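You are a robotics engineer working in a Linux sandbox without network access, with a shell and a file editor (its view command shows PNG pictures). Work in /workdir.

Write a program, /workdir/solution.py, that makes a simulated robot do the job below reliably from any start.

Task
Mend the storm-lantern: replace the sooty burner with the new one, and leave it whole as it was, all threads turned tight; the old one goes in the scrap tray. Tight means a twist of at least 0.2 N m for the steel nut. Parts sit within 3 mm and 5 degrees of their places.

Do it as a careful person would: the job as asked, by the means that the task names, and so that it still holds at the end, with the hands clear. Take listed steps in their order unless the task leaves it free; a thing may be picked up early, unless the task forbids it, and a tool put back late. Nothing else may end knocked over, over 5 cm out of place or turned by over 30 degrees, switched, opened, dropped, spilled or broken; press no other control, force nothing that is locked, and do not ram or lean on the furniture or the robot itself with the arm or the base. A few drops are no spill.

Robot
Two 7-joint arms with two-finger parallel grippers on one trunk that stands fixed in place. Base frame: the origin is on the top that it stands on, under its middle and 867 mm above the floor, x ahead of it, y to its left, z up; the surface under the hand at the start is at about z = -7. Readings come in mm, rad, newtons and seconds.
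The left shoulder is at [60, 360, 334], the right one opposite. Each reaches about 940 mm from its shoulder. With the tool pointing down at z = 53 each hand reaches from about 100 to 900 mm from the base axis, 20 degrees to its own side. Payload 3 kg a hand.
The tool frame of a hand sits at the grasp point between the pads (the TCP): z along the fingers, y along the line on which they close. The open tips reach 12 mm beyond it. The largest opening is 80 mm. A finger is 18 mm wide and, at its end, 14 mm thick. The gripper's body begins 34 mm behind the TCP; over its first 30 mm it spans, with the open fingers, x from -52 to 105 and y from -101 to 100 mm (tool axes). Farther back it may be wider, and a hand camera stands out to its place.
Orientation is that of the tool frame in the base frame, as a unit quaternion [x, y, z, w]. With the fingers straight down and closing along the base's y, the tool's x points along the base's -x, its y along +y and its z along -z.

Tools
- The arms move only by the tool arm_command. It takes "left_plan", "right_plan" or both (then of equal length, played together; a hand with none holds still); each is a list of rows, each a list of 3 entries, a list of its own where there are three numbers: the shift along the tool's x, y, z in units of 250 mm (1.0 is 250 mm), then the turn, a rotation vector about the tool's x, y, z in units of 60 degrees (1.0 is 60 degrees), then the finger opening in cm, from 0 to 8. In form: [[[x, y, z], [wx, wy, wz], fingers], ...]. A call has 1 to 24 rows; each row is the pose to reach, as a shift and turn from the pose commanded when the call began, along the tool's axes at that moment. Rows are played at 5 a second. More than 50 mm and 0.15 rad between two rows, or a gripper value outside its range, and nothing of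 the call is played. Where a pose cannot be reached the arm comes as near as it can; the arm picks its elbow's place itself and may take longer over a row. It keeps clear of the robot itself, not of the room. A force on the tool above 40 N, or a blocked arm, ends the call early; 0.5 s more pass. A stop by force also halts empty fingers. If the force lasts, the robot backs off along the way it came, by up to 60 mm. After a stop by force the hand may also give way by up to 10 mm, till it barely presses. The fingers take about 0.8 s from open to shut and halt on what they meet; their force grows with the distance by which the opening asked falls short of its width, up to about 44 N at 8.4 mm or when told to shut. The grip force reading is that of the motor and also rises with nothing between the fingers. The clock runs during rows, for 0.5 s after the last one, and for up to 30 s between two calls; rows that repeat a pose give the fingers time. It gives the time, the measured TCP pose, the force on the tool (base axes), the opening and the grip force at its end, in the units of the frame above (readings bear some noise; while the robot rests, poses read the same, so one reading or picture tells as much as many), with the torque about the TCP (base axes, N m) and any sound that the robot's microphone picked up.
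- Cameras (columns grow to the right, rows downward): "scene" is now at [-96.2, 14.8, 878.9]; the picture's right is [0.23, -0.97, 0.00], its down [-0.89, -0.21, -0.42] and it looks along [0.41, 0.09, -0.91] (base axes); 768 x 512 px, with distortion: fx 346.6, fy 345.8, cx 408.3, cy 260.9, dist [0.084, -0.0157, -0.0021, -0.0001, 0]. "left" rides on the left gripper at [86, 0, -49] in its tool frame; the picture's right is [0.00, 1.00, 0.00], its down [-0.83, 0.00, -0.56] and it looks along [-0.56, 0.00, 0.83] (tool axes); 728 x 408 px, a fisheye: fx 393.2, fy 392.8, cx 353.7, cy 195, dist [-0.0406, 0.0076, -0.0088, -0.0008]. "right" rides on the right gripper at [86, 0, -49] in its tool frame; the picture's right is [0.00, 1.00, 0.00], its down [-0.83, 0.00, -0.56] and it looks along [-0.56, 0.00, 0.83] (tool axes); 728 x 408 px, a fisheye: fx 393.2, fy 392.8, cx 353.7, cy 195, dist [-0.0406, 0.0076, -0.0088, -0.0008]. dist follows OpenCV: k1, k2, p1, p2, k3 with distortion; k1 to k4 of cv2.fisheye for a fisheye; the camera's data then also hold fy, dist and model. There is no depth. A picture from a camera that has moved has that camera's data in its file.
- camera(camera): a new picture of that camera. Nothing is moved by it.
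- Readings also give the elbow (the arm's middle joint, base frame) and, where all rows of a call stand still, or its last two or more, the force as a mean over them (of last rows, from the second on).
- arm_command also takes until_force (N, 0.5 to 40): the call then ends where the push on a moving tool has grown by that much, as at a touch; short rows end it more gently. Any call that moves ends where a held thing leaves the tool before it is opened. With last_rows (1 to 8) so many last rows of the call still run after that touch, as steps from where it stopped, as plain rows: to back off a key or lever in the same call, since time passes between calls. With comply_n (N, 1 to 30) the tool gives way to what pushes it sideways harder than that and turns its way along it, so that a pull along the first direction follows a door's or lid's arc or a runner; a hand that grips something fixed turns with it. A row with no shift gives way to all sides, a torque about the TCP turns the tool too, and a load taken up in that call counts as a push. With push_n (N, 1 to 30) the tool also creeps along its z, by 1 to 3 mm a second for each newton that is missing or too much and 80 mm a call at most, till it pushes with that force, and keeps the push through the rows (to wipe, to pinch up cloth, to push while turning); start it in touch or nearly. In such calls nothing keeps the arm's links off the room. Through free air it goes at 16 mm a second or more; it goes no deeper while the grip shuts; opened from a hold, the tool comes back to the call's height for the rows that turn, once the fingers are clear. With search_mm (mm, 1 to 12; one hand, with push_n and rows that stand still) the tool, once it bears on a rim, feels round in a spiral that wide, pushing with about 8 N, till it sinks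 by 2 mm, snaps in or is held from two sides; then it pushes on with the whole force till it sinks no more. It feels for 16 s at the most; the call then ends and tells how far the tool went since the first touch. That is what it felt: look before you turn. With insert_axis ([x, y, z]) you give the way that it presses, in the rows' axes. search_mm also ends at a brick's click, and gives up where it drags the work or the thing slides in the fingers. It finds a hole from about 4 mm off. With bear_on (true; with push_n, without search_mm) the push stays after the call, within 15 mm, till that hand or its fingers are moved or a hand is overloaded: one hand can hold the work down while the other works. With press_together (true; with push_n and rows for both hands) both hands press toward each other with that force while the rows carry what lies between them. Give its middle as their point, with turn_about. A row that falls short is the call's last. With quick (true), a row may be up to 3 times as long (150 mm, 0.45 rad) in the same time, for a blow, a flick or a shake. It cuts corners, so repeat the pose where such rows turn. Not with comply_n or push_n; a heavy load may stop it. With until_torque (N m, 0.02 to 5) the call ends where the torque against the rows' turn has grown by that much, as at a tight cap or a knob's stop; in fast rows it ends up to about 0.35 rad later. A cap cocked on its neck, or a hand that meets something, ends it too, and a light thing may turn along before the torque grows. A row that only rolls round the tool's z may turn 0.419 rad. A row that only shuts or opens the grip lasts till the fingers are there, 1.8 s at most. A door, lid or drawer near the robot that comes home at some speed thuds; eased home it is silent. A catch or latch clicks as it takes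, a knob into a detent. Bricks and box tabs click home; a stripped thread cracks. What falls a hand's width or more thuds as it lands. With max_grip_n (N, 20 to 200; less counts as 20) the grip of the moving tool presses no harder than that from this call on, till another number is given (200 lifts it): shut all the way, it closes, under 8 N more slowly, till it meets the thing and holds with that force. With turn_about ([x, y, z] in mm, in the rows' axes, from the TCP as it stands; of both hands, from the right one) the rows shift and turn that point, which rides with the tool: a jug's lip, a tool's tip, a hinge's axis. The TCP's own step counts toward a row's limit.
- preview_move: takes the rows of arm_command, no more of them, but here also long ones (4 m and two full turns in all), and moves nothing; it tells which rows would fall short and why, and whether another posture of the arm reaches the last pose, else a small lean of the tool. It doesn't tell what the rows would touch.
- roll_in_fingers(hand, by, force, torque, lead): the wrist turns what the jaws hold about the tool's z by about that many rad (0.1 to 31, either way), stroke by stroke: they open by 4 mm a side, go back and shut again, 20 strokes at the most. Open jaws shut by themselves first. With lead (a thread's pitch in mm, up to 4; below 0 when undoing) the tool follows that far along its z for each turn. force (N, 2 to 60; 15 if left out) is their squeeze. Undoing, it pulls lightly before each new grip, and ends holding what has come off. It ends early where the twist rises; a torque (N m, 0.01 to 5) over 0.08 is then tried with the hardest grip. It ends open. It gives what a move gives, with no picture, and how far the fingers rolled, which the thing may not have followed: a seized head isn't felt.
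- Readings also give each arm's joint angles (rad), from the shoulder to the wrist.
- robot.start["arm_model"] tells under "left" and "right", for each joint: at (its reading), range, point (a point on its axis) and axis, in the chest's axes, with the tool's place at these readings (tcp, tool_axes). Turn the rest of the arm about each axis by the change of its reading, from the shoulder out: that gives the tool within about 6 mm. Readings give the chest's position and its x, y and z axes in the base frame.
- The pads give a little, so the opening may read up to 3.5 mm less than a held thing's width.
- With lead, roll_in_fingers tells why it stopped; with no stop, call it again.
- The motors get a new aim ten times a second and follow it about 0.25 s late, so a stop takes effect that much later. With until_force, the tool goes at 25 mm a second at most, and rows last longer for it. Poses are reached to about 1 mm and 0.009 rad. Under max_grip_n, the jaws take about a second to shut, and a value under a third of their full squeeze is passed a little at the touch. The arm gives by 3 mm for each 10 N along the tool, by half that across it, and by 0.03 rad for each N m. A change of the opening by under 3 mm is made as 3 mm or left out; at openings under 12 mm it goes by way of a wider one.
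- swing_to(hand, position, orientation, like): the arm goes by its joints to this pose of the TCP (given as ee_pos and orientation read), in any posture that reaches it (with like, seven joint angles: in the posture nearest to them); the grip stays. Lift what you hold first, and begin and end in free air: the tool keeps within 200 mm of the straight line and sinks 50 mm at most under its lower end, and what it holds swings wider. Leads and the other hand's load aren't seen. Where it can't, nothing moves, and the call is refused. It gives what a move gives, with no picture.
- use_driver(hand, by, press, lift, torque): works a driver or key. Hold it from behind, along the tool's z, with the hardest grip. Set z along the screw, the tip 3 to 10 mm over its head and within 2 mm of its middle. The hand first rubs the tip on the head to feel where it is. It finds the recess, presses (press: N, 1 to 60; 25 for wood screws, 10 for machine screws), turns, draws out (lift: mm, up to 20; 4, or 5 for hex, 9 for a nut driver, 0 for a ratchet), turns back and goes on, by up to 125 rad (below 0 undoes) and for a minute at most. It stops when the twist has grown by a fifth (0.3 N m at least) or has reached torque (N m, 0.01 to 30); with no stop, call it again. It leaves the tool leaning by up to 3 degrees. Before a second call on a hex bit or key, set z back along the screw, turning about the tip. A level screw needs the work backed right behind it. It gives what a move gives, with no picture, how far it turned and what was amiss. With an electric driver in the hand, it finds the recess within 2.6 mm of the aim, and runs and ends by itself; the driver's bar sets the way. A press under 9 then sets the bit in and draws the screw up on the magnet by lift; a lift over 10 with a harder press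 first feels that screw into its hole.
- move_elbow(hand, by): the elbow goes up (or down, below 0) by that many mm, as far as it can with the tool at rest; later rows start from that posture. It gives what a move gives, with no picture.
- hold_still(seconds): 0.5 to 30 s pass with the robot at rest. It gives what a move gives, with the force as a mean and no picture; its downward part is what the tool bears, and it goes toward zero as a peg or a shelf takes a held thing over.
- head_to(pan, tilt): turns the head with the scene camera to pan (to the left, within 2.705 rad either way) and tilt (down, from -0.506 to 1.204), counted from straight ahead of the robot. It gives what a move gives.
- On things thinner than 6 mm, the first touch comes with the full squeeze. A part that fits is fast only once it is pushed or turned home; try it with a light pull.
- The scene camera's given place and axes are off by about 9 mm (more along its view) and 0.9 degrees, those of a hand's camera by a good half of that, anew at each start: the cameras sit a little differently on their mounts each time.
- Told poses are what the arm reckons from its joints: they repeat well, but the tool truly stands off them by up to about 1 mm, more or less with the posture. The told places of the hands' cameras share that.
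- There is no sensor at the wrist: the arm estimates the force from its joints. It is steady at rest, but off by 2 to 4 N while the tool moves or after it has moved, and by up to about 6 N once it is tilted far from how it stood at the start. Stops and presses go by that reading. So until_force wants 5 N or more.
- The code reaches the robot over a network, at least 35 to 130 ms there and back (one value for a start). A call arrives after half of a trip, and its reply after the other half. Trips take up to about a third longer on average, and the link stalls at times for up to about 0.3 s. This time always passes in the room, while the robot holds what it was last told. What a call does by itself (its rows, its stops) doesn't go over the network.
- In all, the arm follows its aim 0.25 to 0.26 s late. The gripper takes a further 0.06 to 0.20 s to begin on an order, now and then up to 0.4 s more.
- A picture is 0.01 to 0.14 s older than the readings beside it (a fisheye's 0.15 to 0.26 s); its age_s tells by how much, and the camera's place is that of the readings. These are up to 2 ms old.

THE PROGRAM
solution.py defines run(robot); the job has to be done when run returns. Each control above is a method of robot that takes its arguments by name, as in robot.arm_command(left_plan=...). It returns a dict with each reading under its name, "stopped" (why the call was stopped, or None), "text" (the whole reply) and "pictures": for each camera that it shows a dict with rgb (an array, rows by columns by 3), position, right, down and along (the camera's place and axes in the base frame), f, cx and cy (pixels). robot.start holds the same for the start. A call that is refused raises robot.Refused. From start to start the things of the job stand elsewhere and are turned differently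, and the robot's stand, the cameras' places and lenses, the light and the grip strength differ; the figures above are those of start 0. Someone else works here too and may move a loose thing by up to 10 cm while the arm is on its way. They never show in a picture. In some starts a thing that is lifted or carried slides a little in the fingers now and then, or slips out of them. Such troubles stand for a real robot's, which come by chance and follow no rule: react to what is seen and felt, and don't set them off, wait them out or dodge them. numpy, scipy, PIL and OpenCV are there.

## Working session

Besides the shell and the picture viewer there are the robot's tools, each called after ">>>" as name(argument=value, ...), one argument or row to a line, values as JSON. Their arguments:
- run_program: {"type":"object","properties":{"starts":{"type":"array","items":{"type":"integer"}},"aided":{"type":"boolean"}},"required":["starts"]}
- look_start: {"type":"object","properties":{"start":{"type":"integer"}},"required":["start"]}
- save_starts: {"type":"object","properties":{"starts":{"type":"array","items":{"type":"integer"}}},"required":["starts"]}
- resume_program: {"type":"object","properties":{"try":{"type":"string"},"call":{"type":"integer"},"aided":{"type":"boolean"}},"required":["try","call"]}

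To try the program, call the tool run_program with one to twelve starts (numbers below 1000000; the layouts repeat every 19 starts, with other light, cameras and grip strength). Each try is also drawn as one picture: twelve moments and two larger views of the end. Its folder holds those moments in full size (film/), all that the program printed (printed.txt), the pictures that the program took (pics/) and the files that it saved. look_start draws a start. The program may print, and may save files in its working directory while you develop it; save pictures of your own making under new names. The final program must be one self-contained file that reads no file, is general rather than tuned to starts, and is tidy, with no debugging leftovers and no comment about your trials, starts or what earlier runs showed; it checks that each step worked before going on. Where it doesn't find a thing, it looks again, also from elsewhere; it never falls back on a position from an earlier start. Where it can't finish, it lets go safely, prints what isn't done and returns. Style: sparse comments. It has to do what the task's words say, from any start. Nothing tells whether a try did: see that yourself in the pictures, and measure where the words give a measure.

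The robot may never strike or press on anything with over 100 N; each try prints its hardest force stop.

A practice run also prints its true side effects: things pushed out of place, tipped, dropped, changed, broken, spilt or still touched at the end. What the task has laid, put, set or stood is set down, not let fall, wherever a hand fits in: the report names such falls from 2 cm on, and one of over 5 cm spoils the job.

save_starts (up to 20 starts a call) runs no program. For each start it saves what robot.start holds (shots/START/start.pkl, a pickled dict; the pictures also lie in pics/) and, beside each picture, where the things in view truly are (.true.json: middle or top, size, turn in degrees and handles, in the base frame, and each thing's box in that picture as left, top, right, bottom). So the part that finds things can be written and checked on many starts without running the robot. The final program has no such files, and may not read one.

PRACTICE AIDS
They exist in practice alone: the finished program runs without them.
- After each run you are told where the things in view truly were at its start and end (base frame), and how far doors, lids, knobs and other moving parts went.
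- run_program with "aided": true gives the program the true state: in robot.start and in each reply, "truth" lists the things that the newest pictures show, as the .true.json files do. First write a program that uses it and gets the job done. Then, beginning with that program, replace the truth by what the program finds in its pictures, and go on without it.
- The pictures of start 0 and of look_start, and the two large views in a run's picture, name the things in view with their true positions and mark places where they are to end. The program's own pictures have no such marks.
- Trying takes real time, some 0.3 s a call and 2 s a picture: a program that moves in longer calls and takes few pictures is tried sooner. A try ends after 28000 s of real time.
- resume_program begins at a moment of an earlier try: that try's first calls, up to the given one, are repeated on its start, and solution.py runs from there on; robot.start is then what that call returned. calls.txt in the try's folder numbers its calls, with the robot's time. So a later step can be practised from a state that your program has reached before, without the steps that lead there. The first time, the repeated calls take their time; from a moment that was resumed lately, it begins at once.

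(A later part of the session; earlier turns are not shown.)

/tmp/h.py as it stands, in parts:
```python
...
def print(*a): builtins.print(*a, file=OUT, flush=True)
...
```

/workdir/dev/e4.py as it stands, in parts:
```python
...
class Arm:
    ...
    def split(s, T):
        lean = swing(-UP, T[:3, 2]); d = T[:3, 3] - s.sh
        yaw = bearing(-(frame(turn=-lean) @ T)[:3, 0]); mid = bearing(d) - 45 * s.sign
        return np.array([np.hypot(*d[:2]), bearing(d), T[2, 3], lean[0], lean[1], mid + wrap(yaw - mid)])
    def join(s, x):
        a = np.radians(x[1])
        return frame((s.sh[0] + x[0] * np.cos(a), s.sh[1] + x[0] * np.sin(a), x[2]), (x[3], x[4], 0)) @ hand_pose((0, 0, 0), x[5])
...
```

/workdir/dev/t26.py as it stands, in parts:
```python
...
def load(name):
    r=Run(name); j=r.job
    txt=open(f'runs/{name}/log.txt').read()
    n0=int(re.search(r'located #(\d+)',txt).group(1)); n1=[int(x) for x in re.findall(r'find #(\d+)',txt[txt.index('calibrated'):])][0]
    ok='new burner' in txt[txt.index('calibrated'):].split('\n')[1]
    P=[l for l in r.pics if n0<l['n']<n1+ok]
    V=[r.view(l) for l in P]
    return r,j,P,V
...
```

>>> run_program(
  starts=[80,81,82,83,84,85,86,88,89,90,91,92],
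)

```text
start 80: the program ran to its end; ended at 1383 s after 800 calls; force stops 0; side effects: none; picture: runs/028_start80/film.png
truly, at the start (base frame, mm): red lantern tank middle [224.0, 190.0, 100.0], turned -79.0 degrees; new burner middle [189.0, 366.0, 31.0], turned -163.0 degrees; glass chimney middle [224.0, 190.0, 112.0], turned -79.0 degrees; red lantern hood middle [224.0, 190.0, 180.0], turned -79.0 degrees; steel nut middle [213.0, 244.0, 180.0], turned -79.0 degrees; steel nut middle [235.0, 136.0, 180.0], turned -79.0 degrees; sooty burner middle [224.0, 190.0, 70.0], turned -79.0 degrees; scrap top [214.0, 3.0, 12.0], turned -108.0 degrees; pressing cup middle [666.0, 456.0, 200.0], slid to 82.0 (shut 0.0, open 82.0); nut cracker lever middle [659.0, 186.0, 205.0], turned to -75.0 degrees (shut -75.0, open 4.0); soda bottle middle [553.0, -28.0, 99.0], turned -88.0 degrees; soda maker head middle [722.0, -142.0, 325.0], turned to 80.0 degrees (shut 0.0, open 80.0); orange half middle [477.0, 472.0, 30.0], turned -88.0 degrees; orange half middle [410.0, 507.0, 30.0], turned -88.0 degrees; orange half middle [474.0, 547.0, 30.0], turned -88.0 degrees; round serving board middle [454.0, 509.0, 5.0], turned -88.0 degrees
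truly, at the end (base frame, mm): red lantern tank middle [227.0, 188.0, 100.0], turned -79.0 degrees; new burner middle [227.0, 188.0, 70.0], turned 52.0 degrees; glass chimney middle [227.0, 189.0, 112.0], turned -91.0 degrees; red lantern hood middle [226.0, 189.0, 180.0], turned -79.0 degrees; steel nut middle [216.0, 242.0, 180.0], turned 15.0 degrees; steel nut middle [237.0, 134.0, 180.0], turned 87.0 degrees; sooty burner middle [214.0, 2.0, 35.0], turned -84.0 degrees; scrap top [214.0, 3.0, 12.0], turned -108.0 degrees; wind-up lamp switch middle [531.0, -549.0, 132.0], turned to -11.0 degrees (shut -11.0, open 11.0); coffee bean jar middle [459.0, 779.0, 49.0], turned -88.0 degrees; coffee caddy middle [333.0, 685.0, 41.0], turned -88.0 degrees; lamp crank middle [535.0, -686.0, 48.0], turned to -0.0 degrees (shut 0.0, open 360.0)
truly, parts that move: pressing cup slides from 0 (shut) to 82 (open) mm: 82 at the start, 82 to 82 on the way, 82 at the end; nut cracker lever turns from -75 (shut) to 4 (open) degrees: -75 at the start, -75 to -75 on the way, -75 at the end; soda maker head turns from 0 (shut) to 80 (open) degrees: 80 at the start, 80 to 80 on the way, 80 at the end; gas button slides from 0 (shut) to 5 (open) mm: -0 at the start, -0 to -0 on the way, -0 at the end; wind-up lamp switch turns from -11 (shut) to 11 (open) degrees: -11 at the start, -11 to -11 on the way, -11 at the end; filter tap turns from 0 (shut) to 90 (open) degrees: 0 at the start, 0 to 0 on the way, 0 at the end; lamp crank turns from 0 (shut) to 360 (open) degrees: -0 at the start, -0 to -0 on the way, -0 at the end
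Trying again: the nut left the fingers
Trying again: the nut is not where it was
The lantern is mended

start 81: the program ran to its end; ended at 1337 s after 821 calls; force stops 2, the hardest at 51 N; side effects: none; picture: runs/028_start81/film.png
truly, at the start (base frame, mm): red lantern tank middle [258.0, 32.0, 95.0], turned -114.0 degrees; new burner middle [182.0, 175.0, 26.0], turned 65.0 degrees; glass chimney middle [258.0, 32.0, 107.0], turned -114.0 degrees; red lantern hood middle [258.0, 32.0, 175.0], turned -114.0 degrees; steel nut middle [280.0, 82.0, 175.0], turned -114.0 degrees; steel nut middle [236.0, -19.0, 175.0], turned -114.0 degrees; sooty burner middle [258.0, 32.0, 65.0], turned -114.0 degrees; scrap top [296.0, -145.0, 7.0], turned -91.0 degrees; soda maker head middle [700.0, -177.0, 320.0], turned to 80.0 degrees (shut 0.0, open 80.0); filter top middle [681.0, -397.0, 344.0], turned -91.0 degrees; soda maker middle [692.0, -177.0, 159.0], turned -91.0 degrees; nut cracker lever middle [654.0, 154.0, 200.0], turned to -75.0 degrees (shut -75.0, open 4.0); filter crock middle [658.0, -397.0, 214.0], turned -91.0 degrees; filter tap middle [541.0, -395.0, 181.0], turned to 0.0 degrees (shut 0.0, open 90.0); soda bottle middle [537.0, -54.0, 94.0], turned -91.0 degrees; filter stand middle [688.0, -397.0, 66.0], turned -91.0 degrees
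truly, at the end (base frame, mm): red lantern tank middle [258.0, 32.0, 95.0], turned -116.0 degrees; new burner middle [258.0, 32.0, 65.0], turned 154.0 degrees; glass chimney middle [257.0, 32.0, 107.0], turned -112.0 degrees; red lantern hood middle [258.0, 33.0, 175.0], turned -116.0 degrees; steel nut middle [282.0, 82.0, 175.0], turned 168.0 degrees; steel nut middle [234.0, -17.0, 175.0], turned -162.0 degrees; sooty burner middle [297.0, -146.0, 30.0], turned -137.0 degrees; scrap top [296.0, -145.0, 7.0], turned -91.0 degrees; wind-up lamp switch middle [488.0, -574.0, 127.0], turned to -11.0 degrees (shut -11.0, open 11.0); lamp crank middle [486.0, -710.0, 43.0], turned to -0.0 degrees (shut 0.0, open 360.0); coffee bean jar middle [486.0, 757.0, 44.0], turned -91.0 degrees; coffee caddy middle [354.0, 669.0, 36.0], turned -91.0 degrees; wind-up lamp middle [487.0, -604.0, 59.0], turned -91.0 degrees
truly, parts that move: soda maker head turns from 0 (shut) to 80 (open) degrees: 80 at the start, 80 to 80 on the way, 80 at the end; nut cracker lever turns from -75 (shut) to 4 (open) degrees: -75 at the start, -75 to -75 on the way, -75 at the end; filter tap turns from 0 (shut) to 90 (open) degrees: 0 at the start, 0 to 0 on the way, 0 at the end; pressing cup slides from 0 (shut) to 82 (open) mm: 82 at the start, 82 to 82 on the way, 82 at the end; wind-up lamp switch turns from -11 (shut) to 11 (open) degrees: -11 at the start, -11 to -11 on the way, -11 at the end; lamp crank turns from 0 (shut) to 360 (open) degrees: -0 at the start, -0 to -0 on the way, -0 at the end
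The lantern is mended

start 82: the program ran to its end; ended at 1251 s after 739 calls; force stops 0; side effects: none; picture: runs/028_start82/film.png
truly, at the start (base frame, mm): red lantern tank middle [292.0, -80.0, 93.0], turned -91.0 degrees; new burner middle [214.0, 108.0, 23.0], turned 67.0 degrees; glass chimney middle [292.0, -80.0, 104.0], turned -91.0 degrees; red lantern hood middle [292.0, -80.0, 173.0], turned -91.0 degrees; steel nut middle [293.0, -25.0, 173.0], turned -91.0 degrees; steel nut middle [291.0, -135.0, 173.0], turned -91.0 degrees; sooty burner middle [292.0, -80.0, 62.0], turned -91.0 degrees; scrap top [363.0, -280.0, 4.0], turned -80.0 degrees; nut cracker lever middle [655.0, 83.0, 198.0], turned to -75.0 degrees (shut -75.0, open 4.0); soda maker head middle [765.0, -232.0, 317.0], turned to 80.0 degrees (shut 0.0, open 80.0); filter top middle [790.0, -451.0, 341.0], turned -80.0 degrees; filter tap middle [652.0, -476.0, 178.0], turned to 0.0 degrees (shut 0.0, open 90.0); soda bottle middle [581.0, -144.0, 91.0], turned -80.0 degrees; filter crock middle [768.0, -455.0, 211.0], turned -80.0 degrees; soda maker middle [757.0, -233.0, 156.0], turned -80.0 degrees; pecan middle [617.0, -10.0, 2.0], turned 0.0 degrees
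truly, at the end (base frame, mm): red lantern tank middle [291.0, -81.0, 93.0], turned -93.0 degrees; new burner middle [292.0, -80.0, 62.0], turned 29.0 degrees; glass chimney middle [291.0, -82.0, 104.0], turned -162.0 degrees; red lantern hood middle [291.0, -80.0, 173.0], turned -92.0 degrees; steel nut middle [294.0, -26.0, 173.0], turned -12.0 degrees; steel nut middle [289.0, -136.0, 173.0], turned -140.0 degrees; sooty burner middle [364.0, -280.0, 27.0], turned -33.0 degrees; scrap top [363.0, -280.0, 4.0], turned -80.0 degrees; wind-up lamp switch middle [636.0, -662.0, 124.0], turned to -11.0 degrees (shut -11.0, open 11.0); water jug middle [483.0, -598.0, 66.0], turned 70.0 degrees; coffee bean jar middle [370.0, 641.0, 41.0], turned -80.0 degrees
truly, parts that move: nut cracker lever turns from -75 (shut) to 4 (open) degrees: -75 at the start, -75 to -75 on the way, -75 at the end; soda maker head turns from 0 (shut) to 80 (open) degrees: 80 at the start, 80 to 80 on the way, 80 at the end; filter tap turns from 0 (shut) to 90 (open) degrees: 0 at the start, 0 to 0 on the way, 0 at the end; wind-up lamp switch turns from -11 (shut) to 11 (open) degrees: -11 at the start, -11 to -11 on the way, -11 at the end; pressing cup slides from 0 (shut) to 82 (open) mm: 82 at the start, 82 to 82 on the way, 82 at the end
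The lantern is mended

start 83: the program ran to its end; ended at 1309 s after 882 calls; force stops 0; side effects: none; picture: runs/028_start83/film.png
truly, at the start (base frame, mm): red lantern tank middle [225.0, -183.0, 92.0], turned -69.0 degrees; new burner middle [169.0, -20.0, 23.0], turned -67.0 degrees; glass chimney middle [225.0, -183.0, 104.0], turned -69.0 degrees; red lantern hood middle [225.0, -183.0, 172.0], turned -69.0 degrees; steel nut middle [205.0, -132.0, 172.0], turned -69.0 degrees; steel nut middle [245.0, -235.0, 172.0], turned -69.0 degrees; sooty burner middle [225.0, -183.0, 61.0], turned -69.0 degrees; scrap top [275.0, -343.0, 4.0], turned -83.0 degrees; nut cracker lever middle [639.0, 10.0, 197.0], turned to -75.0 degrees (shut -75.0, open 4.0); filter tap middle [604.0, -549.0, 178.0], turned to 0.0 degrees (shut 0.0, open 90.0); soda bottle middle [552.0, -213.0, 91.0], turned -83.0 degrees; filter top middle [743.0, -532.0, 341.0], turned -83.0 degrees; soda maker head middle [731.0, -311.0, 317.0], turned to 80.0 degrees (shut 0.0, open 80.0); mug middle [460.0, -473.0, 37.0], turned -63.0 degrees; pecan middle [552.0, -87.0, 1.0], turned -3.0 degrees; pecan middle [559.0, -141.0, 1.0], turned -3.0 degrees
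truly, at the end (base frame, mm): red lantern tank middle [226.0, -185.0, 92.0], turned -79.0 degrees; new burner middle [226.0, -185.0, 61.0], turned -122.0 degrees; glass chimney middle [226.0, -185.0, 104.0], turned -77.0 degrees; red lantern hood middle [226.0, -185.0, 172.0], turned -79.0 degrees; steel nut middle [215.0, -131.0, 172.0], turned 1.0 degrees; steel nut middle [237.0, -239.0, 172.0], turned -75.0 degrees; sooty burner middle [276.0, -345.0, 27.0], turned -67.0 degrees; scrap top [275.0, -343.0, 4.0], turned -83.0 degrees; wind-up lamp switch middle [577.0, -734.0, 123.0], turned to -11.0 degrees (shut -11.0, open 11.0); water jug middle [429.0, -661.0, 66.0], turned 67.0 degrees; filter tap middle [604.0, -549.0, 178.0], turned to 0.0 degrees (shut 0.0, open 90.0); wind-up lamp middle [581.0, -763.0, 56.0], turned -83.0 degrees
truly, parts that move: nut cracker lever turns from -75 (shut) to 4 (open) degrees: -75 at the start, -75 to -75 on the way, -75 at the end; filter tap turns from 0 (shut) to 90 (open) degrees: 0 at the start, 0 to 0 on the way, 0 at the end; soda maker head turns from 0 (shut) to 80 (open) degrees: 80 at the start, 80 to 80 on the way, 80 at the end; gas button slides from 0 (shut) to 5 (open) mm: -0 at the start, -0 to -0 on the way, -0 at the end; wind-up lamp switch turns from -11 (shut) to 11 (open) degrees: -11 at the start, -11 to -11 on the way, -11 at the end; pressing cup slides from 0 (shut) to 82 (open) mm: 82 at the start, 82 to 82 on the way, 82 at the end
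The lantern is mended

start 84: the program ran to its end; ended at 1333 s after 806 calls; force stops 0; side effects: none; picture: runs/028_start84/film.png
truly, at the start (base frame, mm): red lantern tank middle [276.0, 38.0, 101.0], turned -91.0 degrees; new burner middle [171.0, 290.0, 32.0], turned 152.0 degrees; glass chimney middle [276.0, 38.0, 113.0], turned -91.0 degrees; red lantern hood middle [276.0, 38.0, 181.0], turned -91.0 degrees; steel nut middle [276.0, 93.0, 181.0], turned -91.0 degrees; steel nut middle [275.0, -17.0, 181.0], turned -91.0 degrees; sooty burner middle [276.0, 38.0, 70.0], turned -91.0 degrees; scrap top [331.0, -131.0, 13.0], turned -83.0 degrees; nut cracker lever middle [645.0, 214.0, 206.0], turned to -75.0 degrees (shut -75.0, open 4.0); pressing cup middle [628.0, 484.0, 201.0], slid to 82.0 (shut 0.0, open 82.0); soda maker head middle [735.0, -108.0, 326.0], turned to 80.0 degrees (shut 0.0, open 80.0); gas button middle [790.0, -101.0, 334.0], slid to -0.0 (shut 0.0, open 5.0); filter top middle [747.0, -328.0, 350.0], turned -83.0 degrees; filter tap middle [608.0, -345.0, 187.0], turned to 0.0 degrees (shut 0.0, open 90.0); tumbler middle [584.0, 348.0, 42.0], turned -83.0 degrees; filter crock middle [724.0, -331.0, 220.0], turned -83.0 degrees
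truly, at the end (base frame, mm): red lantern tank middle [274.0, 40.0, 101.0], turned -96.0 degrees; new burner middle [274.0, 40.0, 70.0], turned -87.0 degrees; glass chimney middle [273.0, 39.0, 113.0], turned -22.0 degrees; red lantern hood middle [274.0, 40.0, 181.0], turned -96.0 degrees; steel nut middle [279.0, 95.0, 181.0], turned -69.0 degrees; steel nut middle [268.0, -15.0, 181.0], turned -67.0 degrees; sooty burner middle [330.0, -131.0, 36.0], turned -79.0 degrees; scrap top [331.0, -131.0, 13.0], turned -83.0 degrees; coffee bean jar middle [395.0, 788.0, 50.0], turned -83.0 degrees; coffee caddy middle [277.0, 683.0, 42.0], turned -83.0 degrees; wind-up lamp switch middle [580.0, -529.0, 132.0], turned to -11.0 degrees (shut -11.0, open 11.0)
truly, parts that move: nut cracker lever turns from -75 (shut) to 4 (open) degrees: -75 at the start, -75 to -75 on the way, -75 at the end; pressing cup slides from 0 (shut) to 82 (open) mm: 82 at the start, 82 to 82 on the way, 82 at the end; soda maker head turns from 0 (shut) to 80 (open) degrees: 80 at the start, 80 to 80 on the way, 80 at the end; gas button slides from 0 (shut) to 5 (open) mm: -0 at the start, -0 to -0 on the way, -0 at the end; filter tap turns from 0 (shut) to 90 (open) degrees: 0 at the start, 0 to 0 on the way, 0 at the end; wind-up lamp switch turns from -11 (shut) to 11 (open) degrees: -11 at the start, -11 to -11 on the way, -11 at the end; lamp crank turns from 0 (shut) to 360 (open) degrees: -0 at the start, -0 to -0 on the way, -0 at the end
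The lantern is mended

start 85: the program ran to its end; ended at 1334 s after 871 calls; force stops 0; side effects: none; picture: runs/028_start85/film.png
truly, at the start (base frame, mm): red lantern tank middle [244.0, -231.0, 100.0], turned -65.0 degrees; new burner middle [175.0, -51.0, 31.0], turned -78.0 degrees; glass chimney middle [244.0, -231.0, 112.0], turned -65.0 degrees; red lantern hood middle [244.0, -231.0, 180.0], turned -65.0 degrees; steel nut middle [220.0, -182.0, 180.0], turned -65.0 degrees; steel nut middle [267.0, -281.0, 180.0], turned -65.0 degrees; sooty burner middle [244.0, -231.0, 69.0], turned -65.0 degrees; scrap top [336.0, -387.0, 12.0], turned -148.0 degrees; pressing cup middle [613.0, 129.0, 200.0], slid to 82.0 (shut 0.0, open 82.0); nut cracker lever middle [663.0, -136.0, 205.0], turned to -75.0 degrees (shut -75.0, open 4.0); scrap tray middle [336.0, -387.0, 19.0], turned -148.0 degrees; soda bottle middle [603.0, -368.0, 99.0], turned -76.0 degrees; lantern work board middle [262.0, -305.0, 3.0], turned -74.0 degrees; tumbler middle [586.0, -11.0, 41.0], turned -76.0 degrees; orange half middle [425.0, 105.0, 29.0], turned -76.0 degrees; mug middle [543.0, -637.0, 45.0], turned -56.0 degrees
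truly, at the end (base frame, mm): red lantern tank middle [247.0, -226.0, 100.0], turned -76.0 degrees; new burner middle [247.0, -226.0, 69.0], turned -124.0 degrees; glass chimney middle [246.0, -227.0, 112.0], turned -75.0 degrees; red lantern hood middle [247.0, -227.0, 180.0], turned -76.0 degrees; steel nut middle [234.0, -173.0, 180.0], turned -1.0 degrees; steel nut middle [261.0, -280.0, 180.0], turned 65.0 degrees; sooty burner middle [336.0, -389.0, 35.0], turned -114.0 degrees; scrap top [336.0, -387.0, 12.0], turned -148.0 degrees; filter tap middle [696.0, -695.0, 186.0], turned to 0.0 degrees (shut 0.0, open 90.0); water jug middle [535.0, -828.0, 74.0], turned 74.0 degrees
truly, parts that move: pressing cup slides from 0 (shut) to 82 (open) mm: 82 at the start, 82 to 82 on the way, 82 at the end; nut cracker lever turns from -75 (shut) to 4 (open) degrees: -75 at the start, -75 to -75 on the way, -75 at the end; filter tap turns from 0 (shut) to 90 (open) degrees: 0 at the start, 0 to 0 on the way, 0 at the end; soda maker head turns from 0 (shut) to 80 (open) degrees: 80 at the start, 80 to 80 on the way, 80 at the end
Trying again: the hand met something
The lantern is mended

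start 86: the program ran to its end; ended at 1220 s after 788 calls; force stops 0; side effects: none; picture: runs/028_start86/film.png
truly, at the start (base frame, mm): red lantern tank middle [238.0, -118.0, 96.0], turned -83.0 degrees; new burner middle [189.0, 36.0, 26.0], turned 93.0 degrees; glass chimney middle [238.0, -118.0, 107.0], turned -83.0 degrees; red lantern hood middle [238.0, -118.0, 176.0], turned -83.0 degrees; steel nut middle [232.0, -63.0, 176.0], turned -83.0 degrees; steel nut middle [244.0, -173.0, 176.0], turned -83.0 degrees; sooty burner middle [238.0, -118.0, 65.0], turned -83.0 degrees; scrap top [282.0, -346.0, 7.0], turned -87.0 degrees; filter tap middle [584.0, -602.0, 182.0], turned to 0.0 degrees (shut 0.0, open 90.0); nut cracker lever middle [639.0, -45.0, 201.0], turned to -75.0 degrees (shut -75.0, open 4.0); filter top middle [723.0, -590.0, 344.0], turned -85.0 degrees; soda maker head middle [719.0, -369.0, 320.0], turned to 80.0 degrees (shut 0.0, open 80.0); mug middle [442.0, -520.0, 40.0], turned -65.0 degrees; filter crock middle [700.0, -592.0, 214.0], turned -85.0 degrees; gas button middle [774.0, -364.0, 329.0], slid to -0.0 (shut 0.0, open 5.0); water jug middle [404.0, -707.0, 69.0], turned 65.0 degrees
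truly, at the end (base frame, mm): red lantern tank middle [236.0, -117.0, 96.0], turned -86.0 degrees; new burner middle [237.0, -117.0, 65.0], turned 66.0 degrees; glass chimney middle [236.0, -118.0, 107.0], turned -90.0 degrees; red lantern hood middle [237.0, -118.0, 176.0], turned -86.0 degrees; steel nut middle [233.0, -63.0, 176.0], turned -62.0 degrees; steel nut middle [240.0, -172.0, 176.0], turned 32.0 degrees; sooty burner middle [283.0, -346.0, 30.0], turned -82.0 degrees; scrap top [282.0, -346.0, 7.0], turned -87.0 degrees; wind-up lamp switch middle [550.0, -785.0, 127.0], turned to -11.0 degrees (shut -11.0, open 11.0); filter tap middle [584.0, -602.0, 182.0], turned to 0.0 degrees (shut 0.0, open 90.0); water jug middle [404.0, -707.0, 69.0], turned 65.0 degrees; filter top middle [723.0, -590.0, 344.0], turned -85.0 degrees; wind-up lamp middle [552.0, -815.0, 59.0], turned -85.0 degrees
truly, parts that move: filter tap turns from 0 (shut) to 90 (open) degrees: 0 at the start, 0 to 0 on the way, 0 at the end; nut cracker lever turns from -75 (shut) to 4 (open) degrees: -75 at the start, -75 to -75 on the way, -75 at the end; soda maker head turns from 0 (shut) to 80 (open) degrees: 80 at the start, 80 to 80 on the way, 80 at the end; gas button slides from 0 (shut) to 5 (open) mm: -0 at the start, -0 to -0 on the way, -0 at the end; wind-up lamp switch turns from -11 (shut) to 11 (open) degrees: -11 at the start, -11 to -11 on the way, -11 at the end; pressing cup slides from 0 (shut) to 82 (open) mm: 82 at the start, 82 to 82 on the way, 82 at the end
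Trying again: the hand met something
Trying again: the hand met something
The lantern is mended

start 88: the program ran to its end; ended at 1285 s after 796 calls; force stops 0; side effects: none; picture: runs/028_start88/film.png
truly, at the start (base frame, mm): red lantern tank middle [237.0, -95.0, 98.0], turned -56.0 degrees; new burner middle [188.0, 38.0, 28.0], turned 54.0 degrees; glass chimney middle [237.0, -95.0, 109.0], turned -56.0 degrees; red lantern hood middle [237.0, -95.0, 178.0], turned -56.0 degrees; steel nut middle [206.0, -49.0, 178.0], turned -56.0 degrees; steel nut middle [267.0, -141.0, 178.0], turned -56.0 degrees; sooty burner middle [237.0, -95.0, 67.0], turned -56.0 degrees; scrap top [289.0, -254.0, 9.0], turned 78.0 degrees; nut cracker lever middle [680.0, -25.0, 202.0], turned to -75.0 degrees (shut -75.0, open 4.0); pressing cup middle [646.0, 243.0, 198.0], slid to 82.0 (shut 0.0, open 82.0); mug middle [529.0, -517.0, 42.0], turned -60.0 degrees; soda maker head middle [790.0, -340.0, 322.0], turned to 80.0 degrees (shut 0.0, open 80.0); filter tap middle [677.0, -585.0, 183.0], turned to 0.0 degrees (shut 0.0, open 90.0); soda bottle middle [606.0, -252.0, 96.0], turned -80.0 degrees; tumbler middle [611.0, 105.0, 39.0], turned -80.0 degrees; nut cracker middle [627.0, -35.0, 34.0], turned -80.0 degrees
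truly, at the end (base frame, mm): red lantern tank middle [238.0, -98.0, 98.0], turned -61.0 degrees; new burner middle [239.0, -99.0, 67.0], turned -121.0 degrees; glass chimney middle [238.0, -98.0, 109.0], turned 13.0 degrees; red lantern hood middle [239.0, -99.0, 178.0], turned -61.0 degrees; steel nut middle [212.0, -50.0, 178.0], turned -47.0 degrees; steel nut middle [265.0, -146.0, 178.0], turned -104.0 degrees; sooty burner middle [289.0, -255.0, 32.0], turned 14.0 degrees; scrap top [289.0, -254.0, 9.0], turned 78.0 degrees; water jug middle [509.0, -707.0, 71.0], turned 70.0 degrees; wind-up lamp switch middle [662.0, -771.0, 129.0], turned to -11.0 degrees (shut -11.0, open 11.0); filter tap middle [677.0, -585.0, 183.0], turned to 0.0 degrees (shut 0.0, open 90.0)
truly, parts that move: nut cracker lever turns from -75 (shut) to 4 (open) degrees: -75 at the start, -75 to -75 on the way, -75 at the end; pressing cup slides from 0 (shut) to 82 (open) mm: 82 at the start, 82 to 82 on the way, 82 at the end; soda maker head turns from 0 (shut) to 80 (open) degrees: 80 at the start, 80 to 80 on the way, 80 at the end; filter tap turns from 0 (shut) to 90 (open) degrees: 0 at the start, 0 to 0 on the way, 0 at the end; wind-up lamp switch turns from -11 (shut) to 11 (open) degrees: -11 at the start, -11 to -11 on the way, -11 at the end
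The lantern is mended

start 89: the program ran to its end; ended at 1717 s after 934 calls; force stops 0; side effects: none; picture: runs/028_start89/film.png
truly, at the start (base frame, mm): red lantern tank middle [226.0, -2.0, 101.0], turned -88.0 degrees; new burner middle [170.0, 165.0, 31.0], turned 41.0 degrees; glass chimney middle [226.0, -2.0, 112.0], turned -88.0 degrees; red lantern hood middle [226.0, -2.0, 181.0], turned -88.0 degrees; steel nut middle [224.0, 53.0, 181.0], turned -88.0 degrees; steel nut middle [228.0, -57.0, 181.0], turned -88.0 degrees; sooty burner middle [226.0, -2.0, 70.0], turned -88.0 degrees; scrap top [270.0, -246.0, 12.0], turned -88.0 degrees; soda maker head middle [704.0, -265.0, 325.0], turned to 80.0 degrees (shut 0.0, open 80.0); nut cracker lever middle [648.0, 65.0, 205.0], turned to -75.0 degrees (shut -75.0, open 4.0); gas button middle [759.0, -264.0, 333.0], slid to -0.0 (shut 0.0, open 5.0); pressing cup middle [661.0, 335.0, 201.0], slid to 82.0 (shut 0.0, open 82.0); filter top middle [692.0, -485.0, 349.0], turned -89.0 degrees; filter tap middle [552.0, -487.0, 186.0], turned to 0.0 degrees (shut 0.0, open 90.0); soda bottle middle [538.0, -147.0, 99.0], turned -89.0 degrees; tumbler middle [603.0, 204.0, 42.0], turned -89.0 degrees
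truly, at the end (base frame, mm): red lantern tank middle [227.0, -4.0, 101.0], turned -87.0 degrees; new burner middle [227.0, -5.0, 70.0], turned 50.0 degrees; glass chimney middle [227.0, -5.0, 112.0], turned -7.0 degrees; red lantern hood middle [227.0, -4.0, 181.0], turned -87.0 degrees; steel nut middle [224.0, 50.0, 181.0], turned 57.0 degrees; steel nut middle [222.0, 140.0, 22.0], turned 120.0 degrees; sooty burner middle [270.0, -247.0, 35.0], turned -62.0 degrees; scrap top [270.0, -246.0, 12.0], turned -88.0 degrees; wind-up lamp switch middle [506.0, -668.0, 132.0], turned to -11.0 degrees (shut -11.0, open 11.0); wind-up lamp middle [505.0, -698.0, 64.0], turned -89.0 degrees; lamp crank middle [507.0, -804.0, 48.0], turned to -0.0 degrees (shut 0.0, open 360.0); filter tap middle [552.0, -487.0, 186.0], turned to 0.0 degrees (shut 0.0, open 90.0); water jug middle [366.0, -579.0, 74.0], turned 61.0 degrees; coffee bean jar middle [461.0, 662.0, 49.0], turned -89.0 degrees; filter top middle [692.0, -485.0, 349.0], turned -89.0 degrees
truly, parts that move: soda maker head turns from 0 (shut) to 80 (open) degrees: 80 at the start, 80 to 80 on the way, 80 at the end; nut cracker lever turns from -75 (shut) to 4 (open) degrees: -75 at the start, -75 to -75 on the way, -75 at the end; gas button slides from 0 (shut) to 5 (open) mm: -0 at the start, -0 to -0 on the way, -0 at the end; pressing cup slides from 0 (shut) to 82 (open) mm: 82 at the start, 82 to 82 on the way, 82 at the end; filter tap turns from 0 (shut) to 90 (open) degrees: 0 at the start, 0 to 0 on the way, 0 at the end; wind-up lamp switch turns from -11 (shut) to 11 (open) degrees: -11 at the start, -11 to -11 on the way, -11 at the end; lamp crank turns from 0 (shut) to 360 (open) degrees: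 -0 at the start, -0 to -0 on the way, -0 at the end
Trying again: the new burner left the fingers
Trying again: the new burner is not where it was
Trying again: no hand can get at the new burner
Trying again: the hand met something
Trying again: no hand can get at the new burner
Trying again: the new burner left the fingers
Trying again: the new burner left the fingers
Trying again: the nut left the fingers
Trying again: no hand can get at the nut
Trying again: no hand can get at the nut
Trying again: no hand can get at the nut
Trying again: no hand can get at the nut
Trying again: the nut left the fingers
Trying again: no hand can get at the nut
Trying again: no hand can get at the nut
Trying again: no hand can get at the nut
Trying again: no hand can get at the nut
Trying again: no hand can get at the nut
Trying again: no hand can get at the nut
Trying again: no hand can get at the nut
Trying again: no hand can get at the nut
Stopped: it went wrong too often
Not done: put a nut on and run it down; tighten a nut; tighten a nut; make sure that the new burner sits in its socket; make sure that the new burner sits in its socket; make sure that the sooty burner is still in the tray

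start 90: the program ran to its end; ended at 1255 s after 767 calls; force stops 0; side effects: none; picture: runs/028_start90/film.png
truly, at the start (base frame, mm): red lantern tank middle [243.0, -84.0, 98.0], turned -82.0 degrees; new burner middle [266.0, 148.0, 28.0], turned -173.0 degrees; glass chimney middle [243.0, -84.0, 109.0], turned -82.0 degrees; red lantern hood middle [243.0, -84.0, 178.0], turned -82.0 degrees; steel nut middle [235.0, -30.0, 178.0], turned -82.0 degrees; steel nut middle [250.0, -139.0, 178.0], turned -82.0 degrees; sooty burner middle [243.0, -84.0, 67.0], turned -82.0 degrees; scrap top [256.0, -256.0, 9.0], turned -91.0 degrees; nut cracker lever middle [651.0, -53.0, 202.0], turned to -75.0 degrees (shut -75.0, open 4.0); filter tap middle [596.0, -610.0, 183.0], turned to 0.0 degrees (shut 0.0, open 90.0); pressing cup middle [643.0, 217.0, 198.0], slid to 82.0 (shut 0.0, open 82.0); filter top middle [735.0, -598.0, 346.0], turned -85.0 degrees; soda maker head middle [731.0, -377.0, 322.0], turned to 80.0 degrees (shut 0.0, open 80.0); filter crock middle [713.0, -600.0, 216.0], turned -85.0 degrees; mug middle [454.0, -529.0, 42.0], turned -65.0 degrees; gas button middle [786.0, -372.0, 330.0], slid to -0.0 (shut 0.0, open 5.0)
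truly, at the end (base frame, mm): red lantern tank middle [246.0, -86.0, 98.0], turned -84.0 degrees; new burner middle [247.0, -86.0, 67.0], turned -149.0 degrees; glass chimney middle [246.0, -86.0, 109.0], turned -82.0 degrees; red lantern hood middle [247.0, -86.0, 178.0], turned -84.0 degrees; steel nut middle [241.0, -31.0, 178.0], turned -21.0 degrees; steel nut middle [252.0, -141.0, 178.0], turned 35.0 degrees; sooty burner middle [258.0, -255.0, 32.0], turned 6.0 degrees; scrap top [257.0, -256.0, 9.0], turned -91.0 degrees; wind-up lamp switch middle [562.0, -794.0, 129.0], turned to -11.0 degrees (shut -11.0, open 11.0); filter tap middle [596.0, -610.0, 183.0], turned to 0.0 degrees (shut 0.0, open 90.0); water jug middle [416.0, -716.0, 71.0], turned 65.0 degrees; filter top middle [735.0, -598.0, 346.0], turned -85.0 degrees; wind-up lamp middle [565.0, -824.0, 61.0], turned -85.0 degrees
truly, parts that move: nut cracker lever turns from -75 (shut) to 4 (open) degrees: -75 at the start, -75 to -75 on the way, -75 at the end; filter tap turns from 0 (shut) to 90 (open) degrees: 0 at the start, 0 to 0 on the way, 0 at the end; pressing cup slides from 0 (shut) to 82 (open) mm: 82 at the start, 82 to 82 on the way, 82 at the end; soda maker head turns from 0 (shut) to 80 (open) degrees: 80 at the start, 80 to 80 on the way, 80 at the end; gas button slides from 0 (shut) to 5 (open) mm: -0 at the start, -0 to -0 on the way, -0 at the end; wind-up lamp switch turns from -11 (shut) to 11 (open) degrees: -11 at the start, -11 to -11 on the way, -11 at the end
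The lantern is mended

start 91: the program ran to its end; ended at 1489 s after 906 calls; force stops 0; side effects: none; picture: runs/028_start91/film.png
truly, at the start (base frame, mm): red lantern tank middle [230.0, 151.0, 97.0], turned -105.0 degrees; new burner middle [366.0, 363.0, 11.0], turned 18.0 degrees; glass chimney middle [230.0, 151.0, 108.0], turned -105.0 degrees; red lantern hood middle [230.0, 151.0, 177.0], turned -105.0 degrees; steel nut middle [244.0, 205.0, 177.0], turned -105.0 degrees; steel nut middle [216.0, 98.0, 177.0], turned -105.0 degrees; sooty burner middle [230.0, 151.0, 66.0], turned -105.0 degrees; scrap top [270.0, -164.0, 8.0], turned -89.0 degrees; nut cracker lever middle [680.0, 139.0, 201.0], turned to -75.0 degrees (shut -75.0, open 4.0); soda bottle middle [557.0, -65.0, 95.0], turned -93.0 degrees; soda maker head middle [716.0, -193.0, 321.0], turned to 80.0 degrees (shut 0.0, open 80.0); pecan middle [578.0, 59.0, 5.0], turned -13.0 degrees; pecan middle [575.0, 4.0, 5.0], turned -13.0 degrees; pecan middle [623.0, 57.0, 5.0], turned -13.0 degrees; pecan middle [620.0, 2.0, 5.0], turned -13.0 degrees; nut cracker middle [627.0, 142.0, 32.0], turned -93.0 degrees
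truly, at the end (base frame, mm): red lantern tank middle [229.0, 153.0, 97.0], turned -108.0 degrees; new burner middle [229.0, 152.0, 66.0], turned 63.0 degrees; glass chimney middle [229.0, 152.0, 108.0], turned -110.0 degrees; red lantern hood middle [230.0, 153.0, 177.0], turned -108.0 degrees; steel nut middle [246.0, 205.0, 177.0], turned -44.0 degrees; steel nut middle [212.0, 100.0, 177.0], turned 31.0 degrees; sooty burner middle [274.0, -173.0, 29.0], turned -100.0 degrees; scrap top [267.0, -164.0, 8.0], turned -89.0 degrees; wind-up lamp switch middle [494.0, -583.0, 128.0], turned to -11.0 degrees (shut -11.0, open 11.0); lamp crank middle [487.0, -719.0, 44.0], turned to -0.0 degrees (shut 0.0, open 360.0); coffee caddy middle [395.0, 663.0, 37.0], turned -93.0 degrees; coffee bean jar middle [529.0, 747.0, 45.0], turned -93.0 degrees; wind-up lamp middle [492.0, -613.0, 60.0], turned -93.0 degrees
truly, parts that move: nut cracker lever turns from -75 (shut) to 4 (open) degrees: -75 at the start, -75 to -75 on the way, -75 at the end; soda maker head turns from 0 (shut) to 80 (open) degrees: 80 at the start, 80 to 80 on the way, 80 at the end; pressing cup slides from 0 (shut) to 82 (open) mm: 82 at the start, 82 to 82 on the way, 82 at the end; wind-up lamp switch turns from -11 (shut) to 11 (open) degrees: -11 at the start, -11 to -11 on the way, -11 at the end; filter tap turns from 0 (shut) to 90 (open) degrees: 0 at the start, 0 to 0 on the way, 0 at the end; lamp crank turns from 0 (shut) to 360 (open) degrees: -0 at the start, -0 to -0 on the way, -0 at the end
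Trying again: the new burner left the fingers
The lantern is mended

start 92: the program ran to its end; ended at 1876 s after 1168 calls; force stops 0; side effects: none; picture: runs/028_start92/film.png
truly, at the start (base frame, mm): red lantern tank middle [293.0, 372.0, 101.0], turned -96.0 degrees; new burner middle [438.0, 532.0, 22.0], turned -75.0 degrees; glass chimney middle [293.0, 372.0, 112.0], turned -96.0 degrees; red lantern hood middle [293.0, 372.0, 181.0], turned -96.0 degrees; steel nut middle [299.0, 427.0, 181.0], turned -96.0 degrees; steel nut middle [287.0, 317.0, 181.0], turned -96.0 degrees; sooty burner middle [293.0, 372.0, 70.0], turned -96.0 degrees; scrap top [302.0, 125.0, 12.0], turned -96.0 degrees; soda maker head middle [699.0, -4.0, 325.0], turned to 80.0 degrees (shut 0.0, open 80.0); gas button middle [753.0, -12.0, 334.0], slid to -0.0 (shut 0.0, open 5.0); filter top middle [651.0, -220.0, 349.0], turned -99.0 degrees; filter tap middle [513.0, -199.0, 186.0], turned to 0.0 degrees (shut 0.0, open 90.0); nut cracker lever middle [697.0, 330.0, 206.0], turned to -75.0 degrees (shut -75.0, open 4.0); soda bottle middle [553.0, 139.0, 99.0], turned -99.0 degrees; filter crock middle [629.0, -216.0, 219.0], turned -99.0 degrees; soda maker middle [691.0, -3.0, 164.0], turned -99.0 degrees
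truly, at the end (base frame, mm): red lantern tank middle [297.0, 375.0, 101.0], turned -98.0 degrees; new burner middle [297.0, 375.0, 70.0], turned -166.0 degrees; glass chimney middle [298.0, 375.0, 112.0], turned -112.0 degrees; red lantern hood middle [297.0, 375.0, 181.0], turned -99.0 degrees; steel nut middle [305.0, 430.0, 181.0], turned -146.0 degrees; steel nut middle [289.0, 321.0, 181.0], turned -24.0 degrees; sooty burner middle [301.0, 124.0, 35.0], turned -72.0 degrees; scrap top [303.0, 125.0, 12.0], turned -96.0 degrees; coffee caddy middle [468.0, 880.0, 42.0], turned -99.0 degrees
truly, parts that move: soda maker head turns from 0 (shut) to 80 (open) degrees: 80 at the start, 80 to 80 on the way, 80 at the end; gas button slides from 0 (shut) to 5 (open) mm: -0 at the start, -0 to -0 on the way, -0 at the end; filter tap turns from 0 (shut) to 90 (open) degrees: 0 at the start, 0 to 0 on the way, 0 at the end; nut cracker lever turns from -75 (shut) to 4 (open) degrees: -75 at the start, -75 to -75 on the way, -75 at the end; wind-up lamp switch turns from -11 (shut) to 11 (open) degrees: -11 at the start, -11 to -11 on the way, -11 at the end; lamp crank turns from 0 (shut) to 360 (open) degrees: -0 at the start, -0 to -0 on the way, -0 at the end; kitchen scale tare button slides from 0 (shut) to 2 (open) mm: -0 at the start, -0 to -0 on the way, -0 at the end; pressing cup slides from 0 (shut) to 82 (open) mm: 82 at the start, 82 to 82 on the way, 82 at the end
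Trying again: a pose was out of reach
Trying again: the nut has not followed its thread
Trying again: the nut has not followed its thread
The lantern is mended
```

View /workdir/runs/028_start89/film.png

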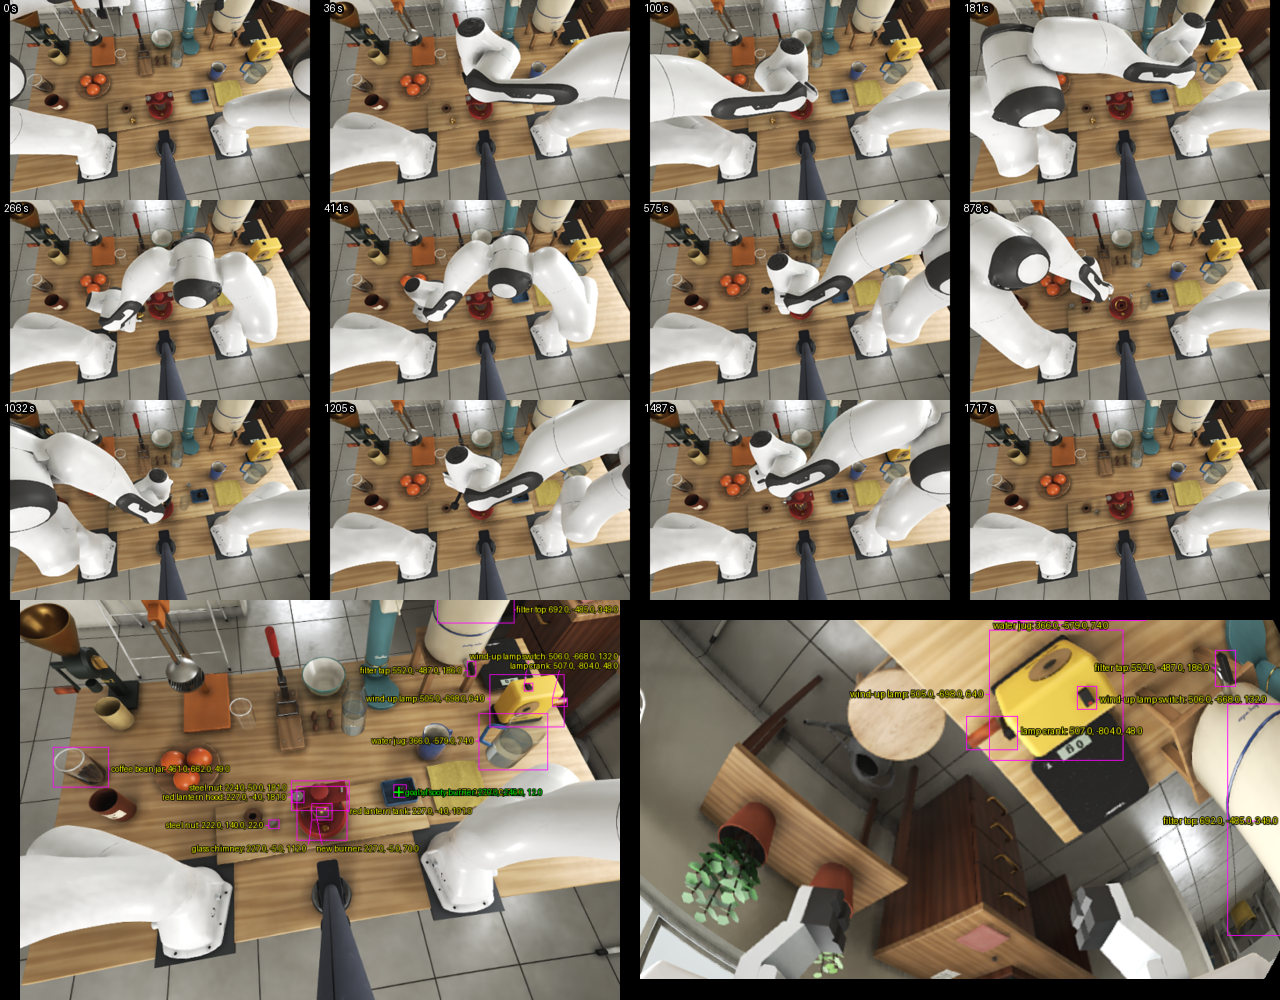

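```bash
cd /workdir && ls runs/028_start81 && head -5 runs/028_start81/calls.txt | cut -c1-250; grep -niE 'stop|force' runs/028_start81/calls.txt | grep -v 'as was asked' | cut -c1-250 | head -20; ls runs/028_start89/pics | tail -8; cat runs/028_start89/pics/$(ls runs/028_start89/pics | grep json | tail -1)
```

```text
calls.txt
film
film.png
pics
printed.txt
solution.py
1 3.0 s arm_command
2 6.0 s arm_command
3 9.8 s arm_command
4 11.7 s swing_to
5 13.3 s arm_command
963_right.json
963_right.png
968_right.json
968_right.png
981_right.json
981_right.png
990_right.json
990_right.png
{"position": [170.9, 63.0, 211.5], "right": [-0.8655, 0.501, 0.0018], "down": [0.4154, 0.7156, 0.5615], "along": [0.28, 0.4866, -0.8275], "f": 393.2, "cx": 353.7, "cy": 195.0, "fy": 392.8, "dist": [-0.0406, 0.0076, -0.0088, -0.0008], "model": "fisheye", "age_s": 0.222}
```

```bash
cd /workdir && cat dev/sc.sh; cat dev/scatter.py; python - <<'E'
import glob,json
for f in sorted(glob.glob('runs/028_start81/pics/*.json'),key=lambda f:int(f.split('/')[-1].split('_')[0]))[3:24]:
    d=json.load(open(f)); print(f.split('/')[-1][:-5],[round(x) for x in d['position']],[round(x,1) for x in d['along']],end='; ')
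print(); print(' '.join(l.split()[0]+':'+l.split()[1]+l.split()[3][0] for l in open('runs/028_start81/calls.txt').readlines()[:100]))
E
grep -h 'force on the tool' runs/02[0-7]*/log.txt | grep -v 'changed by' | cut -c1-220 | head
```

```text
#!/bin/bash
cd /workdir; export OMP_NUM_THREADS=1 OPENBLAS_NUM_THREADS=1
printf '%s\n' "$@" | xargs -P2 -n1 python3 dev/scatter.py 2>&1 | sed -u 's/\[ */[/g; s/  */ /g; s/:[a-z][a-z ]*\[/[/g' | cut -c1-${W:-250}
# planner-only test: a part is dropped at random; can the step be finished?
import os; os.environ['FAST']='1'
__name__='x'; exec(open('dev/mock.py').read())
import io, contextlib
def world(name, which):
    global M,out
    log=pickle.load(open(f'runs/{name}/log.pkl','rb')); M=Mock(int(name.split('start')[1])%19); out=[]; j=Repair(M)
    for l in log:
        if l['kind']=='bench': vars(j.bench).update(l)
    sts=[l['after'] for l in log if 'after' in l and all(x[2] in (None,'lantern') for x in l['after'])]
    on=lambda st:[x[0][:3] for x in st if x[2]=='lantern']
    want={'new':[], 'sooty':['soo'], 'nut':['soo'] if os.environ.get('EARLY') else ['new','hoo','chi'], 'chimney':['new']}[which]
    st=next((s for s in sts if on(s)==want),None)
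    if st is None: return None
    if len(st)>len(j.things): j.things.append(Thing('burner stand',STAND,tilts=(0,)))
    for t,(n,p,b,lost) in zip(j.things,st): t.pose,t.lost,t.base=p,lost,j.lantern if b else None
    for a in j.arms: a.tuck()
    return j
def go(j,which):
    step={'new':partial(j.install,j.new),'chimney':partial(j.install,j.chimney),'sooty':j.scrap,'nut':partial(j.tidy if os.environ.get('EARLY') else j.install,j.nuts[0])}[which]; f=io.StringIO(); t=time.time()
    try:
        with contextlib.redirect_stdout(f): j.attempt(step)
        res='ok  '
    except Failure: res='FAIL'
    return res+' cpu%.0f '%(time.time()-t)+' '.join(m.replace(' p0','').replace(' p-0','').replace('.','') for m,c in out[:8])+' '+str(sorted({l[14:34] for l in f.getvalue().split('\n') if l}))
names=sorted(d[5:] for d in glob.glob('runs/024*')+glob.glob('runs/020*') if os.path.exists(d+'/log.pkl'))
for a in sys.argv[1:]:
    if ':' in a:
        name,which,x,y,tilt,yaw=a.split(':'); j=world(name,which); p=j.nuts[0] if which=='nut' else getattr(j,which); xy=np.array([x,y],float); tilt,yaw=int(tilt),int(yaw)
    else:
        rng=np.random.default_rng(int(a)); which=['new','nut','sooty','nut','chimney'][int(a)%5]; j=None
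        while j is None: name=rng.choice(names); j=world(name,which)
        p=j.nuts[0] if which=='nut' else getattr(j,which); p.attach(None); room=j.bench.room(j.others(p))
        while True:
            xy=j.lantern.centre[:2]+rng.normal(size=2)*(70,120); tilt,yaw=rng.choice(p.tilts[1:]),rng.uniform(0,360)
            if xy[0]>120 and sample(room,cells(carry(frame((*xy,0))@p.resting(tilt,yaw),p.cloud))[None]).min()>1: break
    p.base=None; p.pose=frame((*xy,j.bench.level(xy)))@p.resting(tilt,yaw)
    print(a,name[4:],which,xy,'t%d'%tilt,'L%.0f'%norm(xy-j.lantern.centre[:2]),go(j,which),flush=True)
009_left [293, 160, 476] [0.1, -0.0, -1.0]; 012_left [293, 480, 476] [0.1, 0.0, -1.0]; 022_right [294, -479, 472] [0.1, -0.0, -1.0]; 026_right [294, -160, 472] [0.1, 0.0, -1.0]; 033_right [272, -54, 364] [-0.1, 0.6, -0.8]; 037_right [264, 16, 322] [-0.0, 0.2, -1.0]; 040_right [203, -29, 300] [0.4, 0.4, -0.8]; 044_right [177, 50, 300] [0.6, -0.1, -0.8]; 048_right [341, 15, 299] [-0.6, 0.1, -0.8]; 051_right [315, 95, 300] [-0.4, -0.4, -0.8]; 059_left [263, 50, 325] [-0.0, -0.2, -1.0]; 066_left [341, 56, 302] [-0.5, -0.2, -0.8]; 069_left [320, -28, 302] [-0.4, 0.4, -0.8]; 073_left [196, 92, 301] [0.4, -0.4, -0.8]; 080_left [175, 8, 302] [0.5, 0.2, -0.8]; 089_right [196, 92, 225] [-0.1, 0.6, -0.8]; 100_left [311, -60, 206] [-0.1, -0.6, -0.8]; 111_right [173, 168, 138] [-0.1, -0.1, -1.0]; 124_right [337, 169, 182] [0.1, -0.1, -1.0]; 129_right [324, 190, 138] [0.1, -0.1, -1.0]; 135_right [196, 75, 265] [0.6, 0.0, -0.8]; 
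1:3.0a 2:6.0a 3:9.8a 4:11.7s 5:13.3a 6:13.4p 7:13.4c 8:16.0a 9:16.1p 10:16.2c 11:18.8a 12:20.9s 13:23.3a 14:24.3a 15:26.3s 16:26.4p 17:27.4a 18:27.5c 19:29.9a 20:30.0p 21:30.1c 22:42.1a 23:43.1a 24:44.6s 25:44.6p 26:45.6a 27:45.8c 28:50.7a 29:50.8p 30:50.9c 31:53.5a 32:53.6p 33:53.7c 34:56.2a 35:56.3p 36:56.4c 37:61.8a 38:61.9p 39:62.0c 40:64.4a 41:64.5p 42:64.6c 43:74.5a 44:77.3a 45:79.3s 46:84.5a 47:84.6p 48:84.7c 49:87.4a 50:88.4a 51:89.7s 52:89.8p 53:90.8a 54:90.9c 55:93.3a 56:93.4p 57:93.5c 58:99.0a 59:99.1p 60:99.2c 61:101.6a 62:102.6a 63:103.9s 64:104.0p 65:105.0a 66:105.1c 67:129.3a 68:130.3s 69:135.8a 70:137.4a 71:137.5p 72:139.1a 73:139.2c 74:142.2a 75:147.7a 76:149.5a 77:150.3s 78:156.5a 79:157.7a 80:157.8p 81:159.9a 82:160.0c 83:177.8a 84:183.2a 85:184.4a 86:185.2s 87:190.8a 88:192.8a 89:192.9p 90:195.3a 91:195.4c 92:196.4a 93:197.4a 94:198.4a 95:200.2a 96:202.3a 97:203.9a 98:208.8a 99:211.6a 100:211.7p
 954.6    swing r [ 0.2  0.4 -0.5  1.5  0.1  1.9  0. ] [ 578 -526  383] stopped (right hand): the force on the tool passed its limit at 74 N (the readings are from after the stop); the commanded pose is now the measured 
 955.7    #520 right [ 581.9 -530.3  378.4] f [-3.2, 1.1, 1.5] ['stopped in row 3 (right hand): the force on the tool passed its limit at 86 N (the readings are from after the']
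Trying again: stopped in row 3 (right hand): the force on the tool passed its limit at 86 N (the readings are from after the stop); the commanded pose is now the measured one
 957.3    #521 right [ 584.9 -549.6  371.1] f [-1.5, 0.9, 3.4] ['stopped in row 3 (right hand): the force on the tool passed its limit at 46 N (the readings are from after the']
Trying again: stopped in row 3 (right hand): the force on the tool passed its limit at 46 N (the readings are from after the stop); the commanded pose is now the measured one
 959.0    #522 right [ 599.6 -537.1  370.6] f [-2.3, 1.4, 2.8] ['stopped in row 3 (right hand): the force on the tool passed its limit at 57 N (the readings are from after the']
Trying again: stopped in row 3 (right hand): the force on the tool passed its limit at 57 N (the readings are from after the stop); the commanded pose is now the measured one
 979.0    #532 right [ 483.5 -508.   104.8] f [-2.1, 2.1, 0.5] ['stopped in row 12 (right hand): the force on the tool passed its limit at 174 N (the readings are from after t']
Trying again: stopped in row 12 (right hand): the force on the tool passed its limit at 174 N (the readings are from after the stop); the commanded pose is now the measured one
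 990.9    #536 right [ 483.6 -501.5  107.9] f [-1.7, 1.8, 0.3] ['stopped in row 12 (right hand): the force on the tool passed its limit at 125 N (the readings are from after t']
```

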